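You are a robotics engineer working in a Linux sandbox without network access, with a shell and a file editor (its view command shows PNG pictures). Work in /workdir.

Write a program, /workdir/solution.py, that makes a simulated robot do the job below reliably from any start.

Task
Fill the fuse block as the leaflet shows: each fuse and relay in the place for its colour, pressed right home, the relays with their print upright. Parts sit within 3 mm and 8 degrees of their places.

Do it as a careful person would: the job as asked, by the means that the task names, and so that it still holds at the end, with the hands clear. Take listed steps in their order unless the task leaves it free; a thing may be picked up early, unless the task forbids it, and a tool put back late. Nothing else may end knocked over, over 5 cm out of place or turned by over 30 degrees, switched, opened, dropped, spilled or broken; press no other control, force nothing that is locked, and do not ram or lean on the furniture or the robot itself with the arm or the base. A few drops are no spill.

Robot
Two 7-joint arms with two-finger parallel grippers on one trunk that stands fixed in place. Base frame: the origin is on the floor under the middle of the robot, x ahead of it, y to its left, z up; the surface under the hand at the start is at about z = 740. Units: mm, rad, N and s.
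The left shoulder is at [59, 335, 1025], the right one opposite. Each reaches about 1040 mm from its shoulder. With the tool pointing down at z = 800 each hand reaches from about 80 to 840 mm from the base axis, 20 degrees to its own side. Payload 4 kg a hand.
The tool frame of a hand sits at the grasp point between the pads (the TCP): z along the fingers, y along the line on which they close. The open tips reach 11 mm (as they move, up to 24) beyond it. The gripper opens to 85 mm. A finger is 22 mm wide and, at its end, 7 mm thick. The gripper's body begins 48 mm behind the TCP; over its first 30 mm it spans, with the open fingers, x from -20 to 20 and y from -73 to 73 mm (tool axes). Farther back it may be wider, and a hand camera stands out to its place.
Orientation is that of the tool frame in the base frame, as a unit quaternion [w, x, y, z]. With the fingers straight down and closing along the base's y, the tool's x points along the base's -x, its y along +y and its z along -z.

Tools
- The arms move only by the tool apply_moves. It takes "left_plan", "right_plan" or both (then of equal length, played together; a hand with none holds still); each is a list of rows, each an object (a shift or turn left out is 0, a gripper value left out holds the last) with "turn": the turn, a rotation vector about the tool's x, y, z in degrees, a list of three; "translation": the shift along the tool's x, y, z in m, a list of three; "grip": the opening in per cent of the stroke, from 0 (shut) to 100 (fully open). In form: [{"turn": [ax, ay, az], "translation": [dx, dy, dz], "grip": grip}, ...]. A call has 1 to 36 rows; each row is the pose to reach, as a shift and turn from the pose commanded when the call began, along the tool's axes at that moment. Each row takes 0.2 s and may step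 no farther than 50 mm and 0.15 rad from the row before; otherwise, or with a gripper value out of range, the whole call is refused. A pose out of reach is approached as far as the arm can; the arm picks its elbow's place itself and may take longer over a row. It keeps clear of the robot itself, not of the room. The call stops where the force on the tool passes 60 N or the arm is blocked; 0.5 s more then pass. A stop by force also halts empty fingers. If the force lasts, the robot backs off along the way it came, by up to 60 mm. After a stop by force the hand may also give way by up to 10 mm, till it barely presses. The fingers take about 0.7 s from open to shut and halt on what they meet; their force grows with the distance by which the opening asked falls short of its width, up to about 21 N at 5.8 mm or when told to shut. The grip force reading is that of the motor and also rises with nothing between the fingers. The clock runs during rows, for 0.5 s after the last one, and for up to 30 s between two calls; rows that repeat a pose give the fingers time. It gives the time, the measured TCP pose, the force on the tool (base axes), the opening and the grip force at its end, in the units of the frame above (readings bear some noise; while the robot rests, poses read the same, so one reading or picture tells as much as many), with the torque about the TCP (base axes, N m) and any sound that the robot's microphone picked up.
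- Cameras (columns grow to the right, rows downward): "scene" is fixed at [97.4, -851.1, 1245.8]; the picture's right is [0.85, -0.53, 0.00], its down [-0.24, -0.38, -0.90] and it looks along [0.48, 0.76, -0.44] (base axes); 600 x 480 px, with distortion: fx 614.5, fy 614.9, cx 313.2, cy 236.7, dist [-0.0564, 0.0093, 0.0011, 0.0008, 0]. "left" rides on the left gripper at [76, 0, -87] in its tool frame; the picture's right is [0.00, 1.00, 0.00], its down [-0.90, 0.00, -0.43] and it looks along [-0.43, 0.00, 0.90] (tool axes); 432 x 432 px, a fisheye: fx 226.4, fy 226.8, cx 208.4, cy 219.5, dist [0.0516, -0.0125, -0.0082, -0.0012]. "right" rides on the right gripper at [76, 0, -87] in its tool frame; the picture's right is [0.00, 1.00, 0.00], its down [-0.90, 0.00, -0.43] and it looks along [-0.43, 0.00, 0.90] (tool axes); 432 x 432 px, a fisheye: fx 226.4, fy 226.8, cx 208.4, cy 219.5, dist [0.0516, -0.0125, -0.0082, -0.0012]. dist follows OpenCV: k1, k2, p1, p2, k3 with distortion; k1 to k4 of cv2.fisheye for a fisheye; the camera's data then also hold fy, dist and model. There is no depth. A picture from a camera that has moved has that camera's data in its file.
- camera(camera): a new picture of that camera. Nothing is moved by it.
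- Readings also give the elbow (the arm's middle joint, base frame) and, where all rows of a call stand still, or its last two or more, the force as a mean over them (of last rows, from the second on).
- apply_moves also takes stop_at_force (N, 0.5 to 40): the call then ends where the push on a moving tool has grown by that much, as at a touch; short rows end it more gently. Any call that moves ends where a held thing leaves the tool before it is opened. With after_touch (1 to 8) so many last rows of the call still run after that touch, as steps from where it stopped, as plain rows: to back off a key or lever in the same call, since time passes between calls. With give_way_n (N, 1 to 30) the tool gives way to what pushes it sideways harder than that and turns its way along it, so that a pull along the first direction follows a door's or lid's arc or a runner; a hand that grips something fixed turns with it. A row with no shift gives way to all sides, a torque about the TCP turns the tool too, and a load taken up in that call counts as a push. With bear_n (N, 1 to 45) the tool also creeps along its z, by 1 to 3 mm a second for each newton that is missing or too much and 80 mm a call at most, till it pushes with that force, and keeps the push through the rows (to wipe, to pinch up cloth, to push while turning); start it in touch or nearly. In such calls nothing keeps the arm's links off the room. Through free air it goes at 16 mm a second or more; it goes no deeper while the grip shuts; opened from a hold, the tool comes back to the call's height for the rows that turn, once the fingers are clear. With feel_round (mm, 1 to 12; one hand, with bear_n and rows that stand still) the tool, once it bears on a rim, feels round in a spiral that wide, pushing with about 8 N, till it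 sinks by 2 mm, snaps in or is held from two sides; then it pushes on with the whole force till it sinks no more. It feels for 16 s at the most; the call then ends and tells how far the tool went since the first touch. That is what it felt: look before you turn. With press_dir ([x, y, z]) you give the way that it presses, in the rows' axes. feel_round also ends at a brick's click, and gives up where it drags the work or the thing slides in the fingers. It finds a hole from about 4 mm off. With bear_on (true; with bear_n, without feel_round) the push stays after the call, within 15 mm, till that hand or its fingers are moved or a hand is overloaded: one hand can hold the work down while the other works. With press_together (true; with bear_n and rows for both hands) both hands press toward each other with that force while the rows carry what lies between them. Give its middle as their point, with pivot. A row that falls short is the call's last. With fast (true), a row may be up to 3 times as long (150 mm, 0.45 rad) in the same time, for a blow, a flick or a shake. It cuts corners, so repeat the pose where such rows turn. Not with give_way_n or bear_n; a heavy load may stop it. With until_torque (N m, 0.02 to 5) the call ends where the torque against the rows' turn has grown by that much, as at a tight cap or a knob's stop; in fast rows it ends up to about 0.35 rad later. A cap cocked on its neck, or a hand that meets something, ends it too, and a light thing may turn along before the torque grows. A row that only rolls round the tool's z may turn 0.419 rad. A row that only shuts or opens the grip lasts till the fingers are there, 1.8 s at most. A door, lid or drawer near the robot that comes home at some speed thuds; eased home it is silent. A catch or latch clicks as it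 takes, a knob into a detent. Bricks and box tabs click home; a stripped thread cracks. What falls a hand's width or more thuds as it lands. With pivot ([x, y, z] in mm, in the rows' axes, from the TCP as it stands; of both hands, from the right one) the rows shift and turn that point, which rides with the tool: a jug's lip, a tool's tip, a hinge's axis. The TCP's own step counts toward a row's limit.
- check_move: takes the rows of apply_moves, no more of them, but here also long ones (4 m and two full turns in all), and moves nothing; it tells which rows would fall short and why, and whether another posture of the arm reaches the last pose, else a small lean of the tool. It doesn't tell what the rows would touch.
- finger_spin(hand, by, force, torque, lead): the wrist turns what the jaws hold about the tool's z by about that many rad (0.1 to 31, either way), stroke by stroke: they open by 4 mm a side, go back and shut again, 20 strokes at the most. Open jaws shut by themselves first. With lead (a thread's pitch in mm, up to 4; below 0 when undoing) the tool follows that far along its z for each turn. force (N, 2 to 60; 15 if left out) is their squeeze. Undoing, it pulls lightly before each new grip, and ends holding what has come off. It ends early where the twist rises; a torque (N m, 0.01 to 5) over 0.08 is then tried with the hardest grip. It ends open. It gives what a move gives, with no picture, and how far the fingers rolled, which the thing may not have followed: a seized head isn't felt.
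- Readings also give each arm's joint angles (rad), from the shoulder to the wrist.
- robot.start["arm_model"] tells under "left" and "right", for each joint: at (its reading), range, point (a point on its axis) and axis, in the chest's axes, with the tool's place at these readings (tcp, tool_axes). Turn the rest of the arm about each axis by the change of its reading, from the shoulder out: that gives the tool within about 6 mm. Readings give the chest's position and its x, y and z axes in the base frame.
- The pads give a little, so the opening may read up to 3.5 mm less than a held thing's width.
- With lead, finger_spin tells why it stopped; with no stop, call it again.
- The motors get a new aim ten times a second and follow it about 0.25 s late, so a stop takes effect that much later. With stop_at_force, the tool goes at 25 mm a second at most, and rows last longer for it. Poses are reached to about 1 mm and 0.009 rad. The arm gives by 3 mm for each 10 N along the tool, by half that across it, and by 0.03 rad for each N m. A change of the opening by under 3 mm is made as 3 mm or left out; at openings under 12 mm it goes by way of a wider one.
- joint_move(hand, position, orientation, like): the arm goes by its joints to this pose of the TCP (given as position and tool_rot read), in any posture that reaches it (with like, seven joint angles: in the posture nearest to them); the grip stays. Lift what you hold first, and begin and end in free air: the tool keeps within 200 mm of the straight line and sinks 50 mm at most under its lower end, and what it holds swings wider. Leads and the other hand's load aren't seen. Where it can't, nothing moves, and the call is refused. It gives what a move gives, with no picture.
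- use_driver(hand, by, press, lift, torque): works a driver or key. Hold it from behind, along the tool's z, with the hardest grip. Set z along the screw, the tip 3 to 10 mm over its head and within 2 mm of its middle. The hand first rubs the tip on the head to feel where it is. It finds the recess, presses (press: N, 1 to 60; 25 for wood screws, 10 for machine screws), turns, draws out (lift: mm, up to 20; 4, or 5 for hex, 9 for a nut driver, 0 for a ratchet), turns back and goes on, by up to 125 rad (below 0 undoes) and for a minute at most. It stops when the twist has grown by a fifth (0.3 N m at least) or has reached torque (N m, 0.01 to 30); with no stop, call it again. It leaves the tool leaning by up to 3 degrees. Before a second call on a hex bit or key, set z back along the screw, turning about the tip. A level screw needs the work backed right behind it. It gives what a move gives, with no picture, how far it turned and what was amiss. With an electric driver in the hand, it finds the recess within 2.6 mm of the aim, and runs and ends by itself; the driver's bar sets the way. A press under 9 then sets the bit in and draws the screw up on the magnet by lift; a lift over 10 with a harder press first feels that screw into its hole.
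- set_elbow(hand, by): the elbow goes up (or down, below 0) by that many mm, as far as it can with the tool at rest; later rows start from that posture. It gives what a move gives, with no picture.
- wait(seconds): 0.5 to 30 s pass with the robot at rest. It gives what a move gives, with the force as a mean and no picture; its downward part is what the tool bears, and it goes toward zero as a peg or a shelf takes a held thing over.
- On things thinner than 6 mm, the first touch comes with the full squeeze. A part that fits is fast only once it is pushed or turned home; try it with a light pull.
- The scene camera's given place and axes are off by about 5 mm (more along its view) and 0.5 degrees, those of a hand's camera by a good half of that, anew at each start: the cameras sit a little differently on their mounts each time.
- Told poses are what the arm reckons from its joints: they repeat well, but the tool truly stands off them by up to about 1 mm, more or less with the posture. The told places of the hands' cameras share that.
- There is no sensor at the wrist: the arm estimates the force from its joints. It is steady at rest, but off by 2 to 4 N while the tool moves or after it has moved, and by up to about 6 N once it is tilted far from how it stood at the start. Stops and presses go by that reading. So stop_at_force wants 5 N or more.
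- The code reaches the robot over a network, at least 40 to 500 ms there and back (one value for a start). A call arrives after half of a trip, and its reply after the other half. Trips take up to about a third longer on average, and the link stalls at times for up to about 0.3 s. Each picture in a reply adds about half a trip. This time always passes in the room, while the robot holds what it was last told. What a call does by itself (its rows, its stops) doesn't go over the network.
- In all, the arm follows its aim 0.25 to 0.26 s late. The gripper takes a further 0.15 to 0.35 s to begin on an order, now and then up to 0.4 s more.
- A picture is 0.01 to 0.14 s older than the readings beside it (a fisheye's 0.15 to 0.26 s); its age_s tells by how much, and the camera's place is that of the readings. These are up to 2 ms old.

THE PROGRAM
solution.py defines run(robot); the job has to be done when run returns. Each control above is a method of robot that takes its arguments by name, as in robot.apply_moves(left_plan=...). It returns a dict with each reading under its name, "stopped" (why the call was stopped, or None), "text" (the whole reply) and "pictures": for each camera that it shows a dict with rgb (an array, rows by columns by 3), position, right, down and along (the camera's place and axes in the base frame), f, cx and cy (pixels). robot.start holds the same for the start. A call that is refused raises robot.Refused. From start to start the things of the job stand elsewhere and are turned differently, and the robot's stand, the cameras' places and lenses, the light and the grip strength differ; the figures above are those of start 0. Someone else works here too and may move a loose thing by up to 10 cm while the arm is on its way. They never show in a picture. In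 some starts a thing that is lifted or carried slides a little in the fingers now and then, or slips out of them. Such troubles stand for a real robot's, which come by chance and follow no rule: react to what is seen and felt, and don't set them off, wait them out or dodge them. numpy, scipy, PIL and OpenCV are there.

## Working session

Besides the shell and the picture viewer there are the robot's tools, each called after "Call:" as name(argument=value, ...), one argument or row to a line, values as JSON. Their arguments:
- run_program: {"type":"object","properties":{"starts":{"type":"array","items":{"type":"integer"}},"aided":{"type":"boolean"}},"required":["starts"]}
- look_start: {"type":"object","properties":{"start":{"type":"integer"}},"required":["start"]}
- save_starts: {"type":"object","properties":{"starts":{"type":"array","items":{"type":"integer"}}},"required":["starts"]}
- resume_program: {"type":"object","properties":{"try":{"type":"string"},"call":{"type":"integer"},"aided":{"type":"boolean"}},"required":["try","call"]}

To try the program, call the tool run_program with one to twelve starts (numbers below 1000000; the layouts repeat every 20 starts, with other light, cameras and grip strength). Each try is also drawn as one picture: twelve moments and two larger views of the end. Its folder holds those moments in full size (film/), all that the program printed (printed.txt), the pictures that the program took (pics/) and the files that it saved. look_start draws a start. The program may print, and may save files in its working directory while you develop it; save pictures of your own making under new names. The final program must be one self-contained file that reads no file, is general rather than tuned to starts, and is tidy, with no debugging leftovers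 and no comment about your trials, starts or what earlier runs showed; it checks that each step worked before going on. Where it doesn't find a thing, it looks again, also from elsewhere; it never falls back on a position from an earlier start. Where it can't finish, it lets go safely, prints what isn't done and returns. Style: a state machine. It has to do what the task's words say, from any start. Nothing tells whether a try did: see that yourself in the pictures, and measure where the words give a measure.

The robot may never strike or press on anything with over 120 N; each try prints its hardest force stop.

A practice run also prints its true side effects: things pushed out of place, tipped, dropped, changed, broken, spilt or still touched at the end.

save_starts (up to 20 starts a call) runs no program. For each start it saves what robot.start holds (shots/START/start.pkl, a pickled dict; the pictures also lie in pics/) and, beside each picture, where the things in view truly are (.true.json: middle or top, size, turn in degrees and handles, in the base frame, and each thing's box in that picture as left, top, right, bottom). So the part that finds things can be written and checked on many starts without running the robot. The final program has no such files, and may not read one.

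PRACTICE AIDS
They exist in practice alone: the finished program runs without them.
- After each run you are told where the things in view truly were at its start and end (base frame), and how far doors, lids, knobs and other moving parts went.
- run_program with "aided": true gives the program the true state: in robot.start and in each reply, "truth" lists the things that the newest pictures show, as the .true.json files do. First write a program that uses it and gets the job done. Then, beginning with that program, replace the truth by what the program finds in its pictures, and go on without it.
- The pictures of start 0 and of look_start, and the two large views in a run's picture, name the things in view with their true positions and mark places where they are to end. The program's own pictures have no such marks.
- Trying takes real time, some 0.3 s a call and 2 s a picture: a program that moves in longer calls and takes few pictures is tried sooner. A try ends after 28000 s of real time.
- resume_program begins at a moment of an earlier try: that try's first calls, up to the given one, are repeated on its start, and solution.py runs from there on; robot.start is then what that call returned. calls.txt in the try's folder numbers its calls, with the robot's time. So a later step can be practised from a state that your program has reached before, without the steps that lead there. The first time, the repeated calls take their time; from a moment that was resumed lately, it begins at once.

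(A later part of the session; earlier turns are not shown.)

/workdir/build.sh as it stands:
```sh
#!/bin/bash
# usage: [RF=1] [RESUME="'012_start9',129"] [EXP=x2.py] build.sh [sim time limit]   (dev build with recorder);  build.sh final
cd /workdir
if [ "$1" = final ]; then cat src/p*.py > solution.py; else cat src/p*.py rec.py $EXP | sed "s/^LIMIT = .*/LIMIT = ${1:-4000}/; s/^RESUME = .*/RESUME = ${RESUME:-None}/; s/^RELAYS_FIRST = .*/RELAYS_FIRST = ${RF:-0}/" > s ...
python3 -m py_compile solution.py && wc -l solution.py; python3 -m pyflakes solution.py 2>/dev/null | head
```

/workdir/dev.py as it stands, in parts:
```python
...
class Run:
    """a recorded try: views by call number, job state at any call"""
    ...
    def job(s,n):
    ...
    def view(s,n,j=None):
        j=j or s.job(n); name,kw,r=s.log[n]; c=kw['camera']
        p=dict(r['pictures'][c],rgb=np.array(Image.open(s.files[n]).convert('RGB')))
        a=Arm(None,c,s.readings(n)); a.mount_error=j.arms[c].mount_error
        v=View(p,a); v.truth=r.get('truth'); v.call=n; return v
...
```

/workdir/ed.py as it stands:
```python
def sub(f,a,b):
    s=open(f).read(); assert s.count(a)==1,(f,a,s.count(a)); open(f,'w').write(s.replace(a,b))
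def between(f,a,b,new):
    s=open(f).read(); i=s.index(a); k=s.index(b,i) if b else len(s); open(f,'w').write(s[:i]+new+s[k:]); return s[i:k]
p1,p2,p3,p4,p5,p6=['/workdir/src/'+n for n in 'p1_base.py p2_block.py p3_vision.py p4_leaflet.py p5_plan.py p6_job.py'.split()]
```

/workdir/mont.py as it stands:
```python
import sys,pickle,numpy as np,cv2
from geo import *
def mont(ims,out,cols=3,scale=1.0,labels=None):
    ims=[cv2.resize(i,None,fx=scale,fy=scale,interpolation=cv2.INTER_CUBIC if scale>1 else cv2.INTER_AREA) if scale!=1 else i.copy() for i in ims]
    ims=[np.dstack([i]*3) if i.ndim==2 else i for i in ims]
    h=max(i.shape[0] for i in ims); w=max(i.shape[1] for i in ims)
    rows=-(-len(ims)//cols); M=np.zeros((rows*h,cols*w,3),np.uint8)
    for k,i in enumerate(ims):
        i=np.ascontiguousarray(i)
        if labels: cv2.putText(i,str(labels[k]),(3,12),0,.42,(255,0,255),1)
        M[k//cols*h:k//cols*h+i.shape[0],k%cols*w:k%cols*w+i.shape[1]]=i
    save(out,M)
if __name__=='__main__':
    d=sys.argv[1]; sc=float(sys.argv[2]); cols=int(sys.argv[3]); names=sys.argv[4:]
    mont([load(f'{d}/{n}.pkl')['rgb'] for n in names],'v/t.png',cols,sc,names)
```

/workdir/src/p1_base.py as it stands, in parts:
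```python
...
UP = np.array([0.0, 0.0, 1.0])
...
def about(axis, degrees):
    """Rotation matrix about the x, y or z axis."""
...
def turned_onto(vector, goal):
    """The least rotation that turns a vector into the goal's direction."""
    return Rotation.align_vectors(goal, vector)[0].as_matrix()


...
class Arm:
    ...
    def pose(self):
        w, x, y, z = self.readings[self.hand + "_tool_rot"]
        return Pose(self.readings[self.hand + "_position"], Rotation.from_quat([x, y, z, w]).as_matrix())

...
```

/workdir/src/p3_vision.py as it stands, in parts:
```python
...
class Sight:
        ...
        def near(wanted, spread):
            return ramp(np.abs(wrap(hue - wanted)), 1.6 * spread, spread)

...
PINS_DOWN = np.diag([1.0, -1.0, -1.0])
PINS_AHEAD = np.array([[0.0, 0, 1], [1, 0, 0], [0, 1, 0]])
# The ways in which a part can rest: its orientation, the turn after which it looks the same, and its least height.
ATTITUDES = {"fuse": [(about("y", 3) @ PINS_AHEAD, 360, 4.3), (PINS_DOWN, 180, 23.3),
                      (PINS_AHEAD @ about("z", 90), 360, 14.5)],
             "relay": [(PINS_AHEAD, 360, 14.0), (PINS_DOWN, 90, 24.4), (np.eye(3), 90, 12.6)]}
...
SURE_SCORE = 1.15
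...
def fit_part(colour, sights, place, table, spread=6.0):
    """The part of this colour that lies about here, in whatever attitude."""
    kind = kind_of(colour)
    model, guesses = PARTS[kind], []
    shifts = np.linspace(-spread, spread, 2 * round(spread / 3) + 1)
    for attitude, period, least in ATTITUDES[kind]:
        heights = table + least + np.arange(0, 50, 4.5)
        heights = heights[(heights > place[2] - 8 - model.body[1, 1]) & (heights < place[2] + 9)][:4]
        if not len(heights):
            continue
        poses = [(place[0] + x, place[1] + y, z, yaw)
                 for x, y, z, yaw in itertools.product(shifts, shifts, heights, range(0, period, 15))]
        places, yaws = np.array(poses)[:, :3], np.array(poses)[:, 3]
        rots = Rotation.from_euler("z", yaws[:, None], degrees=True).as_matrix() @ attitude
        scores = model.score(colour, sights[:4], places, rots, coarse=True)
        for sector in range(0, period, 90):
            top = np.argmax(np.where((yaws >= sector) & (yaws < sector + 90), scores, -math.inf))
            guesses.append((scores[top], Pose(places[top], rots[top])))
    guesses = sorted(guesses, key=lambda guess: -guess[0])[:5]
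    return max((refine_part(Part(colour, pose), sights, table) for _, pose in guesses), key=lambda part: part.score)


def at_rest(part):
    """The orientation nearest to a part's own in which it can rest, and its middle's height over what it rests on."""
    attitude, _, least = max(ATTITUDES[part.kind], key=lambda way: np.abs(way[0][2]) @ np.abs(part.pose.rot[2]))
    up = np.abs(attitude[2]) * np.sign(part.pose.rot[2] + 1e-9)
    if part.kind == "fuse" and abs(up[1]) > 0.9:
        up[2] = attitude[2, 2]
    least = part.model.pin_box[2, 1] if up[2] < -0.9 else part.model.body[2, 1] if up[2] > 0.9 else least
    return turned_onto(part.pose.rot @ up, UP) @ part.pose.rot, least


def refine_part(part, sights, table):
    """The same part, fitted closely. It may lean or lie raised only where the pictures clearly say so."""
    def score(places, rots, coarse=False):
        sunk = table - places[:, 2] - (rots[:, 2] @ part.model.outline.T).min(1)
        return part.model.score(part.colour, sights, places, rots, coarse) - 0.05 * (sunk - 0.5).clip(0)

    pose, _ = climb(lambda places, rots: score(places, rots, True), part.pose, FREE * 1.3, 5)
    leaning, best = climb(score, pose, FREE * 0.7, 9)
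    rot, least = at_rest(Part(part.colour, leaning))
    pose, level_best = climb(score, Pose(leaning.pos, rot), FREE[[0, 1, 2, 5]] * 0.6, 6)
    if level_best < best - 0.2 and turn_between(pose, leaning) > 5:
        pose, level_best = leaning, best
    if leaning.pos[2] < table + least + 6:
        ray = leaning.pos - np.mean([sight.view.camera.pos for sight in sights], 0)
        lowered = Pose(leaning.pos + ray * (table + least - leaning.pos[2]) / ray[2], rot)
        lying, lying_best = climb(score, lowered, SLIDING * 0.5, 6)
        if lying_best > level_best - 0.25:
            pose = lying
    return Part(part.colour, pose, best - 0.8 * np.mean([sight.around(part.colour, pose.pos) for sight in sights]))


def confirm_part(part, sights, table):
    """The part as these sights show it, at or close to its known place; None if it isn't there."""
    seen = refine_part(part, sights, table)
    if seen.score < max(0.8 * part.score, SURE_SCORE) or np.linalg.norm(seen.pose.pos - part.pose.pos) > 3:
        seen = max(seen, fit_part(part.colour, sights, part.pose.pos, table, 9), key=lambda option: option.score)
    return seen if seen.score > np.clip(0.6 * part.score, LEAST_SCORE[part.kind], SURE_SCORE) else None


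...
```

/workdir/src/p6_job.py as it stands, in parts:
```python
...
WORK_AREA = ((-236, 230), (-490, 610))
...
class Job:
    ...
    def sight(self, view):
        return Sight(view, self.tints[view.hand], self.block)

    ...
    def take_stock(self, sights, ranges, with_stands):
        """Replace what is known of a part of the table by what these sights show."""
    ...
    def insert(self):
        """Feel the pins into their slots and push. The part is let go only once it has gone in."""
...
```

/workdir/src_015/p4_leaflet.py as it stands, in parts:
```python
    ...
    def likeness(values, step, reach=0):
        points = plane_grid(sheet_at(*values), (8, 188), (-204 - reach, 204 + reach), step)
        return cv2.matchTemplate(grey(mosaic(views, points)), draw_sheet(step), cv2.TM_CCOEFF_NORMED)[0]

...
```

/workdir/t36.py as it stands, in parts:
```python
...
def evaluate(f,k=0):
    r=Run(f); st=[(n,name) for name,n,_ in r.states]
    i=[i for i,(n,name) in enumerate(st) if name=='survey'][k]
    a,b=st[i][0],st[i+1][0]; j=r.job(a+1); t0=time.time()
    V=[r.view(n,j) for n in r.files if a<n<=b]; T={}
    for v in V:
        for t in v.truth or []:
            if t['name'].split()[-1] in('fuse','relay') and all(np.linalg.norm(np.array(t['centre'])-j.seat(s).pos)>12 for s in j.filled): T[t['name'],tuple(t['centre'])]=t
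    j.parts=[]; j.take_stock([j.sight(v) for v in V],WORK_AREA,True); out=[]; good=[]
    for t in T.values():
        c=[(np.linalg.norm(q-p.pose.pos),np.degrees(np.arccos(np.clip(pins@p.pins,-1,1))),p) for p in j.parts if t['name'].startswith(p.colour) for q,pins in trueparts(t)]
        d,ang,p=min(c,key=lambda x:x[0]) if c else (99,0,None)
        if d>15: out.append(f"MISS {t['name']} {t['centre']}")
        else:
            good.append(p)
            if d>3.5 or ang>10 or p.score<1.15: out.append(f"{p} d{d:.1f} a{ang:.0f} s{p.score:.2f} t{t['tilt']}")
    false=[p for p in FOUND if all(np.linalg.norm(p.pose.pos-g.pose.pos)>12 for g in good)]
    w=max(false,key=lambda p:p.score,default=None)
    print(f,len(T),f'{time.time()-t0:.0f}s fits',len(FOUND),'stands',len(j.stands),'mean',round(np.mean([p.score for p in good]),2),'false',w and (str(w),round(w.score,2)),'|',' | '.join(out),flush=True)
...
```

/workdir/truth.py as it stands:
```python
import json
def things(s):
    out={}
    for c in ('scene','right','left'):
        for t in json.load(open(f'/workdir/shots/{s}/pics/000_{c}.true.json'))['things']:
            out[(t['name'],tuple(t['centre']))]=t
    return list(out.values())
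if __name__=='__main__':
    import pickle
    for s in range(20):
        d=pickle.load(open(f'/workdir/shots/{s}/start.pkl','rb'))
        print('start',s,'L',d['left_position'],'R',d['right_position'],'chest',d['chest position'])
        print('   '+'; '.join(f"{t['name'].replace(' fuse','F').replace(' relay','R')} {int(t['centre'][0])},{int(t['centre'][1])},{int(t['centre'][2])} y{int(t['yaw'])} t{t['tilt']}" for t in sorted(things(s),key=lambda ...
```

View /workdir/v/t.png

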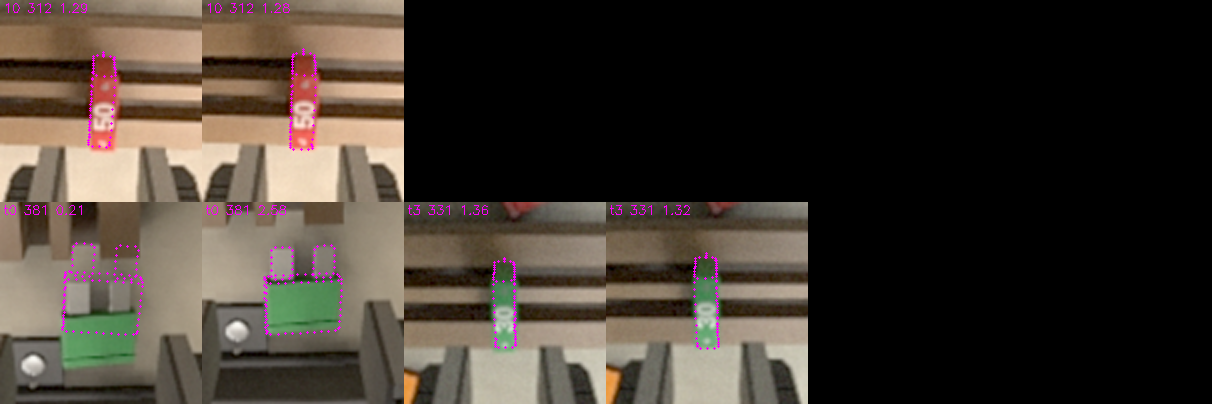

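```bash
cd /workdir && cat > /tmp/e.py <<'E'
import sys; sys.path.insert(0,'/workdir')
from ed import *
sub(p3,'''and its least height.
ATTITUDES = {"fuse": [(about("y", 3) @ PINS_AHEAD, 360, 4.3), (PINS_DOWN, 180, 23.3),''','''and its least height.
# A fuse stays upright only in a stand or a socket.
ATTITUDES = {"fuse": [(about("y", 3) @ PINS_AHEAD, 360, 4.3), (PINS_DOWN, 180, 31.6),''')
sub(p3,'''    least = part.model.pin_box[2, 1] if up[2] < -0.9 else part.model.body[2, 1] if up[2] > 0.9 else least
    return turned_onto(part.pose.rot @ up, UP) @ part.pose.rot, least
''','''    return turned_onto(part.pose.rot @ up, UP) @ part.pose.rot, part.model.body[2, 1] if up[2] > 0.9 else least
''')
sub(p3,'if leaning.pos[2] < table + least + 6:','if leaning.pos[2] < table + least + 8:')
sub(p3,'''    seen = refine_part(part, sights, table)
    if seen.score < max(0.8 * part.score, SURE_SCORE) or np.linalg.norm(seen.pose.pos - part.pose.pos) > 3:
        seen = max(seen, fit_part(part.colour, sights, part.pose.pos, table, 9), key=lambda option: option.score)
''','''    same, anew = refine_part(part, sights, table), fit_part(part.colour, sights, part.pose.pos, table, 9)
    seen = anew if anew.score > same.score + 0.12 else same
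''')
sub(p3,'''        heights = heights[(heights > place[2] - 8 - model.body[1, 1]) & (heights < place[2] + 9)][:4]
        if not len(heights):
            continue
''','''        heights = heights[(heights > place[2] - 8 - model.body[1, 1]) & (heights < place[2] + 9)][:4]
        if not len(heights):
            continue
''')
E
python3 /tmp/e.py; grep -n "def fit_part" -A 24 src/p3_vision.py
```

```text
288:def fit_part(colour, sights, place, table, spread=6.0):
289-    """The part of this colour that lies about here, in whatever attitude."""
290-    kind = kind_of(colour)
291-    model, guesses = PARTS[kind], []
292-    shifts = np.linspace(-spread, spread, 2 * round(spread / 3) + 1)
293-    for attitude, period, least in ATTITUDES[kind]:
294-        heights = table + least + np.arange(0, 50, 4.5)
295-        heights = heights[(heights > place[2] - 8 - model.body[1, 1]) & (heights < place[2] + 9)][:4]
296-        if not len(heights):
297-            continue
298-        poses = [(place[0] + x, place[1] + y, z, yaw)
299-                 for x, y, z, yaw in itertools.product(shifts, shifts, heights, range(0, period, 15))]
300-        places, yaws = np.array(poses)[:, :3], np.array(poses)[:, 3]
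301-        rots = Rotation.from_euler("z", yaws[:, None], degrees=True).as_matrix() @ attitude
302-        scores = model.score(colour, sights[:4], places, rots, coarse=True)
303-        for sector in range(0, period, 90):
304-            top = np.argmax(np.where((yaws >= sector) & (yaws < sector + 90), scores, -math.inf))
305-            guesses.append((scores[top], Pose(places[top], rots[top])))
306-    guesses = sorted(guesses, key=lambda guess: -guess[0])[:5]
307-    return max((refine_part(Part(colour, pose), sights, table) for _, pose in guesses), key=lambda part: part.score)
308-
309-
310-def at_rest(part):
311-    """The orientation nearest to a part's own in which it can rest, and its middle's height over what it rests on."""
312-    attitude, _, least = max(ATTITUDES[part.kind], key=lambda way: np.abs(way[0][2]) @ np.abs(part.pose.rot[2]))
```

```bash
cd /workdir && cat > /tmp/e.py <<'E'
import sys; sys.path.insert(0,'/workdir')
from ed import *
sub(p3,'''        heights = heights[(heights > place[2] - 8 - model.body[1, 1]) & (heights < place[2] + 9)][:4]
        if not len(heights):
            continue
''','''        near = (heights > place[2] - 8 - model.body[1, 1]) & (heights < place[2] + 9)
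        heights = heights[near][:4] if near.any() else heights[:1]
''')
E
python3 /tmp/e.py; export OMP_NUM_THREADS=1 OPENBLAS_NUM_THREADS=1
sed -i 's/if d>3.5 or ang>10 or p.score<1.15/if (d>2.5 and t["tilt"]<60) or p.score<1.15/' t36.py
(timeout 570 python3 t36.py 015_start{1,9,10,11,13,16} > /tmp/a.txt 2>&1 &  timeout 570 python3 t36.py 014_start{0,2,3,4,6,7,8,19} > /tmp/b.txt 2>&1; wait); cat /tmp/a.txt /tmp/b.txt | cut -c1-330; ./build.sh 2600
```

```text
015_start1 14 95s fits 14 stands 4 mean 1.82 false None | 
015_start9 14 81s fits 14 stands 4 mean 1.61 false None | 
015_start10 14 77s fits 14 stands 4 mean 1.65 false None | red fuse d0.8 a0 s1.05 t0
015_start11 14 70s fits 15 stands 4 mean 1.78 false ('green fuse', np.float64(0.58)) | green fuse d1.9 a0 s1.07 t0
015_start13 14 70s fits 14 stands 4 mean 1.91 false None | 
015_start16 14 71s fits 14 stands 4 mean 1.91 false None | 
014_start0 14 100s fits 14 stands 4 mean 1.78 false None | 
014_start2 14 87s fits 15 stands 4 mean 1.72 false ('green fuse', np.float64(0.63)) | green fuse d1.4 a0 s1.02 t0
014_start3 14 75s fits 14 stands 4 mean 1.92 false None | 
014_start4 14 67s fits 14 stands 4 mean 1.86 false None | 
014_start6 14 70s fits 14 stands 4 mean 1.9 false None | 
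014_start7 14 76s fits 14 stands 4 mean 1.77 false None | red fuse d0.7 a0 s1.07 t0
014_start8 14 65s fits 14 stands 4 mean 1.94 false None | 
1879 solution.py
```

Call:
run_program(
  starts=[0,2,3,4,6,7,8,9,12,14,15,17],
  aided=true,
)

```text
start 0: the program ran to its end; ended at 1507 s after 721 calls; force stops 0; side effects: none; picture: runs/016_start0/film.png
truly, at the start (base frame, mm): orange fuse middle [540.0, 180.0, 765.0], turned 90.0 degrees; yellow fuse middle [440.0, 180.0, 765.0], turned 90.0 degrees; red fuse middle [636.0, 140.0, 744.0], turned -15.0 degrees; green fuse middle [440.0, 252.0, 765.0], turned 90.0 degrees; blue fuse middle [704.0, 238.0, 744.0], turned -7.0 degrees; green fuse middle [550.0, 46.0, 747.0], turned 12.0 degrees; blue fuse middle [494.0, 196.0, 744.0], turned 58.0 degrees; yellow fuse middle [410.0, 21.0, 744.0], turned -35.0 degrees; orange fuse middle [468.0, 44.0, 749.0], turned 117.0 degrees; red fuse middle [685.0, 166.0, 744.0], turned -41.0 degrees; grey relay middle [485.0, -404.0, 754.0], turned 78.0 degrees; white relay middle [368.0, -383.0, 754.0], turned 104.0 degrees; white relay middle [618.0, -419.0, 754.0], turned -148.0 degrees; grey relay middle [532.0, -303.0, 754.0], turned 77.0 degrees; fuse leaflet middle [724.0, -142.0, 873.0], turned -91.0 degrees; fuse stand middle [540.0, 180.0, 750.0], turned -90.0 degrees
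truly, at the end (base frame, mm): orange fuse middle [500.0, -95.0, 778.0], turned 90.0 degrees; yellow fuse middle [500.0, -64.0, 778.0], turned 90.0 degrees; red fuse middle [500.0, -126.0, 778.0], turned 90.0 degrees; green fuse middle [500.0, -2.0, 778.0], turned 90.0 degrees; blue fuse middle [500.0, -33.0, 778.0], turned 90.0 degrees; green fuse middle [558.0, -95.0, 778.0], turned 90.0 degrees; blue fuse middle [558.0, -126.0, 778.0], turned 90.0 degrees; yellow fuse middle [558.0, -33.0, 778.0], turned 90.0 degrees; orange fuse middle [558.0, -2.0, 778.0], turned 90.0 degrees; red fuse middle [558.0, -64.0, 778.0], turned 90.0 degrees; grey relay middle [558.0, -176.0, 782.0], turned 90.0 degrees; white relay middle [558.0, -230.0, 782.0], turned 90.0 degrees; white relay middle [500.0, -176.0, 782.0], turned 90.0 degrees; grey relay middle [500.0, -230.0, 782.0], turned 90.0 degrees; fuse stand middle [440.0, 180.0, 750.0], turned -90.0 degrees; relay stand middle [440.0, -405.0, 750.0], turned -90.0 degrees
to fill: 2 yellow, 8 yellow, 0 green, 10 green, 3 orange, 7 orange, 4 red, 9 red, 1 blue, 11 blue, 6 grey, 12 grey, 5 white, 13 white
hand_over: the part has slipped out of the fingers
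insert: the part has slipped out of the fingers
done: every socket is filled
calls 721 sim 1507.2 real 3174 cpu 211

start 2: the simulator could not run this start; take another

start 3: the simulator could not run this start; take another

start 4: the program ran to its end; ended at 2198 s after 976 calls; force stops 0; side effects: none; picture: runs/016_start4/film.png
truly, at the start (base frame, mm): orange fuse middle [590.0, 180.0, 765.0], turned 90.0 degrees; yellow fuse middle [404.0, 145.0, 744.0], turned -58.0 degrees; red fuse middle [551.0, 50.0, 747.0], turned 140.0 degrees; green fuse middle [403.0, 252.0, 744.0], turned 124.0 degrees; blue fuse middle [611.0, 326.0, 744.0], turned 5.0 degrees; green fuse middle [543.0, 140.0, 744.0], turned -102.0 degrees; blue fuse middle [448.0, 183.0, 744.0], turned 82.0 degrees; yellow fuse middle [440.0, -58.0, 744.0], turned -16.0 degrees; orange fuse middle [404.0, 74.0, 744.0], turned -101.0 degrees; red fuse middle [543.0, 183.0, 744.0], turned -171.0 degrees; grey relay middle [444.0, -429.0, 754.0], turned -88.0 degrees; white relay middle [445.0, -302.0, 754.0], turned 146.0 degrees; white relay middle [550.0, -497.0, 754.0], turned 173.0 degrees; grey relay middle [729.0, -413.0, 754.0], turned -167.0 degrees; fuse stand middle [490.0, 180.0, 750.0], turned -90.0 degrees; fuse stand middle [590.0, 180.0, 750.0], turned -90.0 degrees
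truly, at the end (base frame, mm): orange fuse middle [550.0, -95.0, 778.0], turned 90.0 degrees; yellow fuse middle [608.0, -33.0, 778.0], turned -90.0 degrees; red fuse middle [608.0, -64.0, 778.0], turned -90.0 degrees; green fuse middle [608.0, -95.0, 778.0], turned 90.0 degrees; blue fuse middle [608.0, -126.0, 778.0], turned 90.0 degrees; green fuse middle [550.0, -2.0, 778.0], turned 90.0 degrees; blue fuse middle [550.0, -33.0, 778.0], turned 90.0 degrees; yellow fuse middle [550.0, -64.0, 778.0], turned -90.0 degrees; orange fuse middle [608.0, -2.0, 778.0], turned 90.0 degrees; red fuse middle [550.0, -126.0, 778.0], turned 90.0 degrees; grey relay middle [608.0, -176.0, 782.0], turned 90.0 degrees; white relay middle [550.0, -176.0, 782.0], turned 90.0 degrees; white relay middle [608.0, -230.0, 782.0], turned 90.0 degrees; grey relay middle [550.0, -230.0, 782.0], turned 90.0 degrees; fuse stand middle [490.0, 180.0, 750.0], turned -90.0 degrees; relay stand middle [490.0, -405.0, 750.0], turned -90.0 degrees
to fill: 2 yellow, 8 yellow, 0 green, 10 green, 3 orange, 7 orange, 4 red, 9 red, 1 blue, 11 blue, 6 grey, 12 grey, 5 white, 13 white
hand_over: the part has slipped out of the fingers
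pick: the fingers shut to 0.0 mm on the yellow fuse
approach: the red fuse isn't where it was
approach: the red fuse isn't where it was
approach: the red fuse isn't where it was
approach: the red fuse isn't where it was
no grey relay is known that can be taken
done: every socket is filled
calls 976 sim 2198.4 real 4272 cpu 443

start 6: the program ran to its end; ended at 1636 s after 624 calls; force stops 0; side effects: none; picture: runs/016_start6/film.png
truly, at the start (base frame, mm): orange fuse middle [490.0, 280.0, 765.0], turned 90.0 degrees; yellow fuse middle [390.0, 280.0, 765.0], turned 90.0 degrees; red fuse middle [477.0, 153.0, 748.0], turned 90.0 degrees; green fuse middle [347.0, 356.0, 744.0], turned -93.0 degrees; blue fuse middle [659.0, 310.0, 744.0], turned -136.0 degrees; green fuse middle [548.0, 226.0, 744.0], turned -135.0 degrees; blue fuse middle [436.0, 296.0, 744.0], turned -86.0 degrees; yellow fuse middle [311.0, 227.0, 744.0], turned 104.0 degrees; orange fuse middle [340.0, 91.0, 744.0], turned 166.0 degrees; red fuse middle [592.0, 300.0, 744.0], turned -84.0 degrees; grey relay middle [300.0, -204.0, 768.0], turned 57.0 degrees; white relay middle [440.0, -183.0, 754.0], turned 13.0 degrees; white relay middle [584.0, -329.0, 754.0], turned -111.0 degrees; grey relay middle [575.0, -274.0, 754.0], turned 21.0 degrees; relay stand middle [317.0, -177.0, 750.0], turned -123.0 degrees; fuse leaflet middle [680.0, -20.0, 873.0], turned -89.0 degrees
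truly, at the end (base frame, mm): orange fuse middle [450.0, 5.0, 778.0], turned 90.0 degrees; yellow fuse middle [450.0, 36.0, 778.0], turned 90.0 degrees; red fuse middle [508.0, 36.0, 778.0], turned 90.0 degrees; green fuse middle [508.0, 5.0, 778.0], turned 90.0 degrees; blue fuse middle [450.0, 67.0, 778.0], turned 90.0 degrees; green fuse middle [450.0, 98.0, 778.0], turned 90.0 degrees; blue fuse middle [508.0, -26.0, 778.0], turned 90.0 degrees; yellow fuse middle [508.0, 67.0, 778.0], turned 90.0 degrees; orange fuse middle [508.0, 98.0, 779.0], turned 90.0 degrees; red fuse middle [450.0, -26.0, 778.0], turned 90.0 degrees; grey relay middle [450.0, -130.0, 782.0], turned 90.0 degrees; white relay middle [508.0, -130.0, 782.0], turned 90.0 degrees; white relay middle [450.0, -76.0, 782.0], turned 90.0 degrees; grey relay middle [508.0, -76.0, 782.0], turned 90.0 degrees; fuse stand middle [390.0, 280.0, 750.0], turned -90.0 degrees; fuse stand middle [490.0, 280.0, 750.0], turned -90.0 degrees
to fill: 2 yellow, 8 yellow, 0 green, 10 green, 3 orange, 7 orange, 4 red, 9 red, 1 blue, 11 blue, 6 grey, 12 grey, 5 white, 13 white
done: every socket is filled
calls 624 sim 1635.7 real 3193 cpu 181

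start 7: the program did not end by itself; ended at 128 s after 87 calls; force stops 0; side effects: none; picture: runs/016_start7/film.png
truly, at the start (base frame, mm): orange fuse middle [537.0, 373.0, 744.0], turned 128.0 degrees; yellow fuse middle [410.0, 319.0, 744.0], turned -114.0 degrees; red fuse middle [535.0, 309.0, 744.0], turned 178.0 degrees; green fuse middle [489.0, 435.0, 746.0], turned 95.0 degrees; blue fuse middle [695.0, 353.0, 744.0], turned 176.0 degrees; green fuse middle [641.0, 245.0, 744.0], turned 169.0 degrees; blue fuse middle [490.0, 366.0, 765.0], turned 90.0 degrees; yellow fuse middle [422.0, 259.0, 744.0], turned -82.0 degrees; orange fuse middle [471.0, 113.0, 744.0], turned -44.0 degrees; red fuse middle [590.0, 366.0, 765.0], turned 90.0 degrees; grey relay middle [436.0, -297.0, 754.0], turned 34.0 degrees; white relay middle [437.0, -127.0, 754.0], turned 38.0 degrees; white relay middle [569.0, -262.0, 754.0], turned 62.0 degrees; grey relay middle [576.0, -168.0, 754.0], turned -17.0 degrees; fuse stand middle [490.0, 330.0, 750.0], turned -90.0 degrees; fuse stand middle [590.0, 330.0, 750.0], turned -90.0 degrees
truly, at the end (base frame, mm): orange fuse middle [537.0, 373.0, 744.0], turned 128.0 degrees; yellow fuse middle [410.0, 319.0, 744.0], turned -114.0 degrees; red fuse middle [535.0, 309.0, 744.0], turned 178.0 degrees; green fuse middle [489.0, 435.0, 746.0], turned 95.0 degrees; blue fuse middle [695.0, 353.0, 744.0], turned 176.0 degrees; green fuse middle [641.0, 245.0, 744.0], turned 169.0 degrees; blue fuse middle [490.0, 366.0, 765.0], turned 90.0 degrees; yellow fuse middle [422.0, 259.0, 744.0], turned -82.0 degrees; orange fuse middle [471.0, 113.0, 744.0], turned -44.0 degrees; red fuse middle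 [590.0, 366.0, 765.0], turned 90.0 degrees; grey relay middle [436.0, -297.0, 754.0], turned 34.0 degrees; white relay middle [437.0, -127.0, 754.0], turned 38.0 degrees; white relay middle [569.0, -262.0, 754.0], turned 62.0 degrees; grey relay middle [576.0, -168.0, 754.0], turned -17.0 degrees; relay stand middle [521.0, -280.0, 750.0], turned -73.0 degrees; fuse stand middle [490.0, 330.0, 750.0], turned -90.0 degrees
to fill: 2 yellow, 8 yellow, 0 green, 10 green, 3 orange, 7 orange, 4 red, 9 red, 1 blue, 11 blue, 6 grey, 12 grey, 5 white, 13 white

start 8: the program ran to its end; ended at 1445 s after 675 calls; force stops 0; side effects: none; picture: runs/016_start8/film.png
truly, at the start (base frame, mm): orange fuse middle [681.0, 242.0, 744.0], turned -116.0 degrees; yellow fuse middle [400.0, 244.0, 744.0], turned 1.0 degrees; red fuse middle [545.0, 165.0, 744.0], turned -9.0 degrees; green fuse middle [400.0, 330.0, 744.0], turned -72.0 degrees; blue fuse middle [596.0, 323.0, 744.0], turned 165.0 degrees; green fuse middle [590.0, 144.0, 765.0], turned 90.0 degrees; blue fuse middle [471.0, 346.0, 744.0], turned 126.0 degrees; yellow fuse middle [462.0, -3.0, 744.0], turned 31.0 degrees; orange fuse middle [447.0, 150.0, 744.0], turned -95.0 degrees; red fuse middle [533.0, 321.0, 744.0], turned 160.0 degrees; grey relay middle [422.0, -411.0, 754.0], turned 100.0 degrees; white relay middle [520.0, -295.0, 754.0], turned -11.0 degrees; white relay middle [660.0, -467.0, 768.0], turned 121.0 degrees; grey relay middle [654.0, -374.0, 754.0], turned -57.0 degrees; fuse stand middle [490.0, 180.0, 750.0], turned -90.0 degrees; fuse stand middle [590.0, 180.0, 750.0], turned -90.0 degrees
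truly, at the end (base frame, mm): orange fuse middle [550.0, -95.0, 778.0], turned 90.0 degrees; yellow fuse middle [550.0, -64.0, 778.0], turned 90.0 degrees; red fuse middle [608.0, -64.0, 778.0], turned 90.0 degrees; green fuse middle [608.0, -95.0, 778.0], turned 90.0 degrees; blue fuse middle [550.0, -33.0, 778.0], turned 90.0 degrees; green fuse middle [550.0, -2.0, 778.0], turned 90.0 degrees; blue fuse middle [608.0, -126.0, 779.0], turned 90.0 degrees; yellow fuse middle [608.0, -33.0, 778.0], turned -90.0 degrees; orange fuse middle [608.0, -2.0, 778.0], turned 90.0 degrees; red fuse middle [550.0, -126.0, 778.0], turned 90.0 degrees; grey relay middle [550.0, -230.0, 782.0], turned 90.0 degrees; white relay middle [608.0, -230.0, 782.0], turned 90.0 degrees; white relay middle [550.0, -176.0, 782.0], turned 90.0 degrees; grey relay middle [608.0, -176.0, 782.0], turned 90.0 degrees; fuse stand middle [490.0, 180.0, 750.0], turned -90.0 degrees; relay stand middle [490.0, -405.0, 750.0], turned -90.0 degrees
calibrate: the right camera shows too few sockets
to fill: 2 yellow, 8 yellow, 0 green, 10 green, 3 orange, 7 orange, 4 red, 9 red, 1 blue, 11 blue, 6 grey, 12 grey, 5 white, 13 white
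done: every socket is filled
calls 675 sim 1445.2 real 3121 cpu 182

start 9: the program ran to its end; ended at 1321 s after 603 calls; force stops 0; side effects: none; picture: runs/016_start9/film.png
truly, at the start (base frame, mm): orange fuse middle [625.0, 320.0, 765.0], turned 96.0 degrees; yellow fuse middle [447.0, 262.0, 744.0], turned 81.0 degrees; red fuse middle [701.0, 327.0, 744.0], turned -74.0 degrees; green fuse middle [458.0, 305.0, 744.0], turned -117.0 degrees; blue fuse middle [633.0, 520.0, 744.0], turned -177.0 degrees; green fuse middle [629.0, 284.0, 765.0], turned 96.0 degrees; blue fuse middle [444.0, 376.0, 744.0], turned -74.0 degrees; yellow fuse middle [448.0, 104.0, 744.0], turned 49.0 degrees; orange fuse middle [541.0, 301.0, 765.0], turned 92.0 degrees; red fuse middle [631.0, 449.0, 744.0], turned 90.0 degrees; grey relay middle [579.0, -347.0, 754.0], turned 65.0 degrees; white relay middle [436.0, -99.0, 754.0], turned -150.0 degrees; white relay middle [670.0, -264.0, 768.0], turned -33.0 degrees; grey relay middle [653.0, -145.0, 757.0], turned 15.0 degrees; relay stand middle [500.0, -133.0, 750.0], turned -71.0 degrees; fuse stand middle [540.0, 337.0, 750.0], turned -88.0 degrees
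truly, at the end (base frame, mm): orange fuse middle [658.0, 148.0, 778.0], turned 90.0 degrees; yellow fuse middle [600.0, 86.0, 778.0], turned 90.0 degrees; red fuse middle [600.0, 24.0, 778.0], turned 90.0 degrees; green fuse middle [658.0, 55.0, 778.0], turned -90.0 degrees; blue fuse middle [658.0, 24.0, 778.0], turned 90.0 degrees; green fuse middle [600.0, 148.0, 778.0], turned 90.0 degrees; blue fuse middle [600.0, 117.0, 778.0], turned -90.0 degrees; yellow fuse middle [658.0, 117.0, 778.0], turned -90.0 degrees; orange fuse middle [600.0, 55.0, 778.0], turned 90.0 degrees; red fuse middle [658.0, 86.0, 778.0], turned -90.0 degrees; grey relay middle [600.0, -80.0, 782.0], turned 90.0 degrees; white relay middle [600.0, -26.0, 782.0], turned 90.0 degrees; white relay middle [658.0, -80.0, 782.0], turned 90.0 degrees; grey relay middle [658.0, -26.0, 782.0], turned 90.0 degrees; fuse stand middle [540.0, 337.0, 750.0], turned -88.0 degrees; fuse stand middle [625.0, 320.0, 750.0], turned -84.0 degrees
to fill: 2 yellow, 8 yellow, 0 green, 10 green, 3 orange, 7 orange, 4 red, 9 red, 1 blue, 11 blue, 6 grey, 12 grey, 5 white, 13 white
done: every socket is filled
calls 603 sim 1320.8 real 2854 cpu 190

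start 12: the program ran to its end; ended at 1482 s after 691 calls; force stops 0; side effects: none; picture: runs/016_start12/film.png
truly, at the start (base frame, mm): orange fuse middle [728.0, 208.0, 744.0], turned -70.0 degrees; yellow fuse middle [399.0, 139.0, 744.0], turned 56.0 degrees; red fuse middle [656.0, 22.0, 744.0], turned 101.0 degrees; green fuse middle [438.0, 222.0, 744.0], turned -28.0 degrees; blue fuse middle [723.0, 305.0, 744.0], turned 123.0 degrees; green fuse middle [708.0, 105.0, 744.0], turned 4.0 degrees; blue fuse middle [540.0, 230.0, 744.0], turned -29.0 degrees; yellow fuse middle [445.0, -18.0, 744.0], turned -140.0 degrees; orange fuse middle [489.0, 102.0, 765.0], turned -98.0 degrees; red fuse middle [651.0, 167.0, 744.0], turned 110.0 degrees; grey relay middle [399.0, -440.0, 754.0], turned -77.0 degrees; white relay middle [480.0, -243.0, 754.0], turned -54.0 degrees; white relay middle [554.0, -537.0, 754.0], turned -78.0 degrees; grey relay middle [638.0, -343.0, 768.0], turned 89.0 degrees; fuse stand middle [490.0, 180.0, 750.0], turned -90.0 degrees; fuse stand middle [590.0, 180.0, 750.0], turned -90.0 degrees
truly, at the end (base frame, mm): orange fuse middle [608.0, -2.0, 778.0], turned 90.0 degrees; yellow fuse middle [550.0, -64.0, 778.0], turned 90.0 degrees; red fuse middle [608.0, -64.0, 778.0], turned 90.0 degrees; green fuse middle [550.0, -2.0, 778.0], turned 90.0 degrees; blue fuse middle [608.0, -126.0, 778.0], turned 90.0 degrees; green fuse middle [608.0, -95.0, 778.0], turned 90.0 degrees; blue fuse middle [550.0, -33.0, 778.0], turned 90.0 degrees; yellow fuse middle [608.0, -33.0, 778.0], turned -90.0 degrees; orange fuse middle [550.0, -95.0, 778.0], turned -90.0 degrees; red fuse middle [550.0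, -126.0, 778.0], turned 90.0 degrees; grey relay middle [608.0, -176.0, 782.0], turned 90.0 degrees; white relay middle [608.0, -230.0, 782.0], turned 90.0 degrees; white relay middle [550.0, -176.0, 782.0], turned 90.0 degrees; grey relay middle [550.0, -230.0, 782.0], turned 90.0 degrees; fuse stand middle [490.0, 180.0, 750.0], turned -90.0 degrees; fuse stand middle [590.0, 180.0, 750.0], turned -90.0 degrees
read_leaflet: the leaflet couldn't be read
to fill: 2 yellow, 8 yellow, 0 green, 10 green, 3 orange, 7 orange, 4 red, 9 red, 1 blue, 11 blue, 6 grey, 12 grey, 5 white, 13 white
done: every socket is filled
calls 691 sim 1481.7 real 3015 cpu 185

start 14: the program ran to its end; ended at 1451 s after 662 calls; force stops 0; side effects: none; picture: runs/016_start14/film.png
truly, at the start (base frame, mm): orange fuse middle [490.0, 380.0, 765.0], turned 90.0 degrees; yellow fuse middle [322.0, 359.0, 744.0], turned 73.0 degrees; red fuse middle [307.0, 118.0, 744.0], turned -68.0 degrees; green fuse middle [390.0, 452.0, 765.0], turned 90.0 degrees; blue fuse middle [540.0, 454.0, 744.0], turned -104.0 degrees; green fuse middle [490.0, 261.0, 747.0], turned 87.0 degrees; blue fuse middle [286.0, 423.0, 744.0], turned -114.0 degrees; yellow fuse middle [300.0, 307.0, 744.0], turned 56.0 degrees; orange fuse middle [335.0, 193.0, 744.0], turned -138.0 degrees; red fuse middle [537.0, 355.0, 744.0], turned -101.0 degrees; grey relay middle [343.0, -232.0, 754.0], turned -124.0 degrees; white relay middle [306.0, -159.0, 754.0], turned 10.0 degrees; white relay middle [459.0, -306.0, 754.0], turned -50.0 degrees; grey relay middle [533.0, -105.0, 758.0], turned 66.0 degrees; relay stand middle [399.0, -177.0, 750.0], turned -94.0 degrees; relay stand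 middle [504.0, -176.0, 750.0], turned -105.0 degrees
truly, at the end (base frame, mm): orange fuse middle [450.0, 105.0, 778.0], turned 90.0 degrees; yellow fuse middle [450.0, 136.0, 778.0], turned 90.0 degrees; red fuse middle [450.0, 74.0, 778.0], turned 90.0 degrees; green fuse middle [450.0, 198.0, 778.0], turned 90.0 degrees; blue fuse middle [450.0, 167.0, 779.0], turned 90.0 degrees; green fuse middle [508.0, 105.0, 778.0], turned 90.0 degrees; blue fuse middle [508.0, 74.0, 778.0], turned 90.0 degrees; yellow fuse middle [508.0, 167.0, 778.0], turned 90.0 degrees; orange fuse middle [508.0, 198.0, 778.0], turned 90.0 degrees; red fuse middle [508.0, 136.0, 778.0], turned 90.0 degrees; grey relay middle [508.0, 24.0, 782.0], turned 90.0 degrees; white relay middle [450.0, 24.0, 782.0], turned 90.0 degrees; white relay middle [508.0, -30.0, 782.0], turned 90.0 degrees; grey relay middle [450.0, -30.0, 782.0], turned 90.0 degrees; fuse stand middle [390.0, 380.0, 750.0], turned -90.0 degrees; relay stand middle [399.0, -177.0, 750.0], turned -94.0 degrees
to fill: 2 yellow, 8 yellow, 0 green, 10 green, 3 orange, 7 orange, 4 red, 9 red, 1 blue, 11 blue, 6 grey, 12 grey, 5 white, 13 white
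approach: the green fuse isn't where it was
drag: the red fuse wasn't felt
done: every socket is filled
calls 662 sim 1451.2 real 3099 cpu 250

start 15: the simulator could not run this start; take another

start 17: the program did not end by itself; ended at 134 s after 89 calls; force stops 0; side effects: none; picture: runs/016_start17/film.png
truly, at the start (base frame, mm): orange fuse middle [600.0, 259.0, 765.0], turned 85.0 degrees; yellow fuse middle [339.0, 236.0, 744.0], turned -156.0 degrees; red fuse middle [545.0, 103.0, 747.0], turned 45.0 degrees; green fuse middle [471.0, 405.0, 744.0], turned -29.0 degrees; blue fuse middle [547.0, 338.0, 744.0], turned -15.0 degrees; green fuse middle [597.0, 223.0, 765.0], turned 85.0 degrees; blue fuse middle [488.0, 308.0, 744.0], turned 9.0 degrees; yellow fuse middle [357.0, 112.0, 744.0], turned 177.0 degrees; orange fuse middle [429.0, 95.0, 744.0], turned 108.0 degrees; red fuse middle [604.0, 294.0, 765.0], turned 85.0 degrees; grey relay middle [412.0, -474.0, 754.0], turned 121.0 degrees; white relay middle [476.0, -367.0, 754.0], turned -32.0 degrees; white relay middle [589.0, -392.0, 754.0], turned 81.0 degrees; grey relay middle [551.0, -317.0, 754.0], turned -139.0 degrees; fuse stand middle [440.0, 230.0, 750.0], turned -90.0 degrees; fuse leaflet middle [724.0, -68.0, 873.0], turned -88.0 degrees
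truly, at the end (base frame, mm): yellow fuse middle [339.0, 236.0, 744.0], turned -156.0 degrees; red fuse middle [545.0, 103.0, 747.0], turned 45.0 degrees; green fuse middle [471.0, 405.0, 744.0], turned -29.0 degrees; blue fuse middle [547.0, 338.0, 744.0], turned -15.0 degrees; blue fuse middle [488.0, 308.0, 744.0], turned 9.0 degrees; yellow fuse middle [357.0, 112.0, 744.0], turned 177.0 degrees; orange fuse middle [429.0, 95.0, 744.0], turned 108.0 degrees; red fuse middle [604.0, 294.0, 765.0], turned 85.0 degrees; grey relay middle [412.0, -474.0, 754.0], turned 121.0 degrees; white relay middle [476.0, -367.0, 754.0], turned -32.0 degrees; white relay middle [589.0, -392.0, 754.0], turned 81.0 degrees; grey relay middle [551.0, -317.0, 754.0], turned -139.0 degrees; relay stand middle [420.0, -369.0, 750.0], turned -123.0 degrees; fuse stand middle [440.0, 230.0, 750.0], turned -90.0 degrees; relay stand middle [544.0, -397.0, 750.0], turned -92.0 degrees; fuse stand middle [600.0, 259.0, 750.0], turned -95.0 degrees
to fill: 2 yellow, 8 yellow, 0 green, 10 green, 3 orange, 7 orange, 4 red, 9 red, 1 blue, 11 blue, 6 grey, 12 grey, 5 white, 13 white
```

```bash
cd /workdir; ls runs/016_start7 runs/016_start2 runs/016_start17 2>&1; tail -3 runs/016_start7/calls.txt; cat runs/016_start7/printed.txt; free -m; nproc; cat /sys/fs/cgroup/memory.max /sys/fs/cgroup/memory.events /sys/fs/cgroup/memory.peak 2>/dev/null; ls -la --time-style=full-iso runs/016_start7/ runs/016_start17; ls -la --time-style=full-iso runs/016_start7/pics | tail -3
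```

```text
runs/016_start17:
calls.txt
film
film.png
pics
printed.txt
solution.py

runs/016_start2:
pics
printed.txt
solution.py

runs/016_start7:
calls.txt
film
film.png
pics
printed.txt
solution.py
85 126.5 s camera
86 128.3 s apply_moves
87 128.4 s camera
to fill: 2 yellow, 8 yellow, 0 green, 10 green, 3 orange, 7 orange, 4 red, 9 red, 1 blue, 11 blue, 6 grey, 12 grey, 5 white, 13 white
               total        used        free      shared  buff/cache   available
Mem:            3987         412        3593          13         211        3574
Swap:              0           0           0
2
runs/016_start17:
total 1252
drwxr-xr-x  4 agent agent    4096 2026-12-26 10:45:00.126374197 +0000 .
drwxr-xr-x 65 agent agent    4096 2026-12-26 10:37:40.267000173 +0000 ..
-rw-r--r--  1 agent agent    1774 1970-01-01 00:00:00.000000000 +0000 calls.txt
drwxr-xr-x  2 agent agent    4096 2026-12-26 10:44:59.178374239 +0000 film
-rw-r--r--  1 agent agent 1160649 1970-01-01 00:00:00.000000000 +0000 film.png
drwxr-xr-x  2 agent agent    4096 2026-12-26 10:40:09.391515212 +0000 pics
-rw-r--r--  1 agent agent     134 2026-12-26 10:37:57.326393184 +0000 printed.txt
-rw-r--r--  1 agent agent   93688 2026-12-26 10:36:23.846561546 +0000 solution.py

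runs/016_start7/:
total 1272
drwxr-xr-x  4 agent agent    4096 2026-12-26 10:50:17.858359928 +0000 .
drwxr-xr-x 65 agent agent    4096 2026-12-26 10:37:40.267000173 +0000 ..
-rw-r--r--  1 agent agent    1724 1970-01-01 00:00:00.000000000 +0000 calls.txt
drwxr-xr-x  2 agent agent    4096 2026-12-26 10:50:17.566359941 +0000 film
-rw-r--r--  1 agent agent 1181643 1970-01-01 00:00:00.000000000 +0000 film.png
drwxr-xr-x  2 agent agent    4096 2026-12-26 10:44:48.722374709 +0000 pics
-rw-r--r--  1 agent agent     134 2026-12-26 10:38:25.830391904 +0000 printed.txt
-rw-r--r--  1 agent agent   93688 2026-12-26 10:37:01.340439514 +0000 solution.py
-rw-r--r-- 1 agent agent 254370 1970-01-01 00:00:00.000000000 +0000 101_right.png
-rw-r--r-- 1 agent agent    275 1970-01-01 00:00:00.000000000 +0000 104_right.json
-rw-r--r-- 1 agent agent 248356 1970-01-01 00:00:00.000000000 +0000 104_right.png
```

```bash
cd /workdir && export OMP_NUM_THREADS=1 OPENBLAS_NUM_THREADS=1; cat > t39.py <<'E'
from dev import *
import resource,cProfile,pstats
def rss(): return resource.getrusage(resource.RUSAGE_SELF).ru_maxrss//1024
print('import',rss())
r=Run('015_start9'); st=[(n,name) for name,n,_ in r.states]
i=[i for i,(n,name) in enumerate(st) if name=='survey'][int(sys.argv[1])]
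a,b=st[i][0],st[i+1][0]; j=r.job(a+1)
V=[r.view(n,j) for n in r.files if a<n<=b]; print('views',len(V),rss())
t=time.process_time(); S=[j.sight(v) for v in V]; print('sights',rss(),time.process_time()-t)
pr=cProfile.Profile(); pr.enable(); j.take_stock(S,WORK_AREA,True); pr.disable(); print('stock',rss(),time.process_time()-t)
pstats.Stats(pr).sort_stats('cumtime').print_stats(22)
print({k:(v.dtype,v.shape) for k,v in S[0].likeness.items()},S[0].edges[0].dtype,S[0].balanced.dtype)
E
python3 t39.py 0 | cut -c1-150 | grep -v "^$"
```

```text
import 104
views 24 135
sights 447 1.899137976
stock 592 49.887656285999995
         1633808 function calls (1633698 primitive calls) in 55.719 seconds
   Ordered by: cumulative time
   List reduced from 297 to 22 due to restriction <22>
   ncalls  tottime  percall  cumtime  percall filename:lineno(function)
        1    0.001    0.001   55.719   55.719 <string>:1376(take_stock)
        1    0.003    0.003   52.970   52.970 <string>:984(find_parts)
     1842    0.136    0.000   49.917    0.027 <string>:747(score)
     1850    5.270    0.003   49.915    0.027 <string>:724(evidence)
       14    0.072    0.005   49.601    3.543 <string>:881(fit_part)
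      274    0.499    0.002   37.733    0.138 <string>:768(climb)
    84/14    0.001    0.000   36.617    2.616 {built-in method builtins.max}
       84    0.001    0.000   36.617    0.436 <string>:899(<genexpr>)
       70    0.015    0.000   36.612    0.523 <string>:911(refine_part)
     1736    0.085    0.000   35.852    0.021 <string>:913(score)
    10319   14.718    0.001   21.739    0.002 <string>:194(project)
    18588    3.347    0.000   16.848    0.001 <string>:718(hidden)
    95577   12.061    0.000   12.061    0.000 {method 'reduce' of 'numpy.ufunc' objects}
      350    0.002    0.000    8.869    0.025 <string>:917(<lambda>)
    19264    0.051    0.000    5.924    0.000 {method 'max' of 'numpy.ndarray' objects}
    20601    0.037    0.000    5.788    0.000 {method 'min' of 'numpy.ndarray' objects}
    10748    4.363    0.000    4.377    0.000 <string>:90(local)
    39802    0.140    0.000    4.121    0.000 <string>:680(pick)
    40140    3.433    0.000    3.433    0.000 {remap}
        1    0.069    0.069    3.343    3.343 <string>:1011(colour_spots)
{'green': (dtype('float32'), (432, 432)), 'red': (dtype('float32'), (432, 432)), 'blue': (dtype('float32'), (432, 432)), 'yellow': (dtype('float32'), 
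```

```bash
cd /workdir
export OMP_NUM_THREADS=1 OPENBLAS_NUM_THREADS=1; python3 - <<'E'
import numpy as np,time,cv2
a=np.random.rand(72,500).astype('float32'); b=a[::-1].copy()
for name,f in dict(at2=lambda:np.arctan2(a,b),at=lambda:np.arctan(a),sq=lambda:np.sqrt(a),mul=lambda:a*b,div=lambda:a/b,mn=lambda:np.minimum(a,b)).items():
    t=time.time()
    for _ in range(300): f()
    print(name,(time.time()-t)/300/a.size*1e9,'ns')
for dt,ch in (('float32',2),('int16',2),('uint8',1),('float32',1),('uint8',2)):
    im=(np.random.rand(432,432,ch)*100).astype(dt); x=a*50+100;y=b*50+100
    t=time.time()
    for _ in range(300): cv2.remap(im,x,y,cv2.INTER_LINEAR)
    print(dt,ch,(time.time()-t)/300/a.size*1e9)
print(cv2.__version__,np.__version__,cv2.getNumThreads())
E
grep -n "\.pick(\|\.likeness\|\.balanced\|\.edges\|\.project(" src/*.py | cut -c1-170
```

```text
at2 2.3778279622395835 ns
at 1.4554129706488714 ns
sq 0.563572954248499 ns
mul 0.4531056792647751 ns
div 0.4287340022899486 ns
mn 0.4668809749461987 ns
float32 2 15.554825464884438
int16 2 20.249287287394207
uint8 1 9.214149581061468
float32 1 11.007852024502226
uint8 2 16.26290656902172
4.12.0 2.3.5 2
src/p1_base.py:186:        cv2.fillConvexPoly(mask, cv2.convexHull(np.round(self.project(points)).astype(np.int32)), 1)
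src/p1_base.py:204:        places = self.project(points).astype(np.float32)
src/p2_block.py:109:            found[number] = view.project(spot([*(place * step - reach), 0]))
src/p2_block.py:129:        terms = [(view.project(pose(points), view.told.nudged(own) if len(own) else None) - pixels).ravel()
src/p3_vision.py:42:        self.balanced = self._balance(blurred(image, 0.6), tint)
src/p3_vision.py:43:        self.likeness = {name: values * view.clear for name, values in self._likeness().items()}
src/p3_vision.py:45:        self.edges = (blurred(sharp, 0.7), 2 * blurred(sharp, 1.8))
src/p3_vision.py:58:        hue, saturation, value = cv2.split(cv2.cvtColor(self.balanced, cv2.COLOR_RGB2HSV))
src/p3_vision.py:93:        ring = self.view.project(point) + radius * np.array([level(turn)[:2] for turn in range(0, 360, 15)])
src/p3_vision.py:94:        return float(self.pick(self.likeness[colour], ring[None]).mean())
src/p3_vision.py:139:            pixels = sight.view.project(world).astype(np.float32)
src/p3_vision.py:144:            edges = sight.pick(sight.edges[coarse], starts)
src/p3_vision.py:145:            weight = np.sqrt(squared) * ~self.hidden(self.points, eyes) * sight.pick(sight.view.clear, starts)
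src/p3_vision.py:149:            paint += sight.pick(sight.likeness[colour], inside).mean(1)
src/p3_vision.py:151:                metal += ((sight.pick(sight.likeness["metal"], pins) - 0.4) * ~self.hidden(self.metal, eyes)).mean(1)
src/p3_vision.py:217:        pixels = sight.view.project(points[window])
src/p3_vision.py:218:        weight = weight[window] * sight.pick(sight.view.clear, pixels)
src/p3_vision.py:220:        total[window] += weight[..., None] * np.dstack([sight.pick(sight.likeness[name], pixels) for name in colours])
src/p3_vision.py:387:    values = [np.median(sight.pick(sight.balanced, sight.view.project(face)).mean(-1)) for sight in sights]
```

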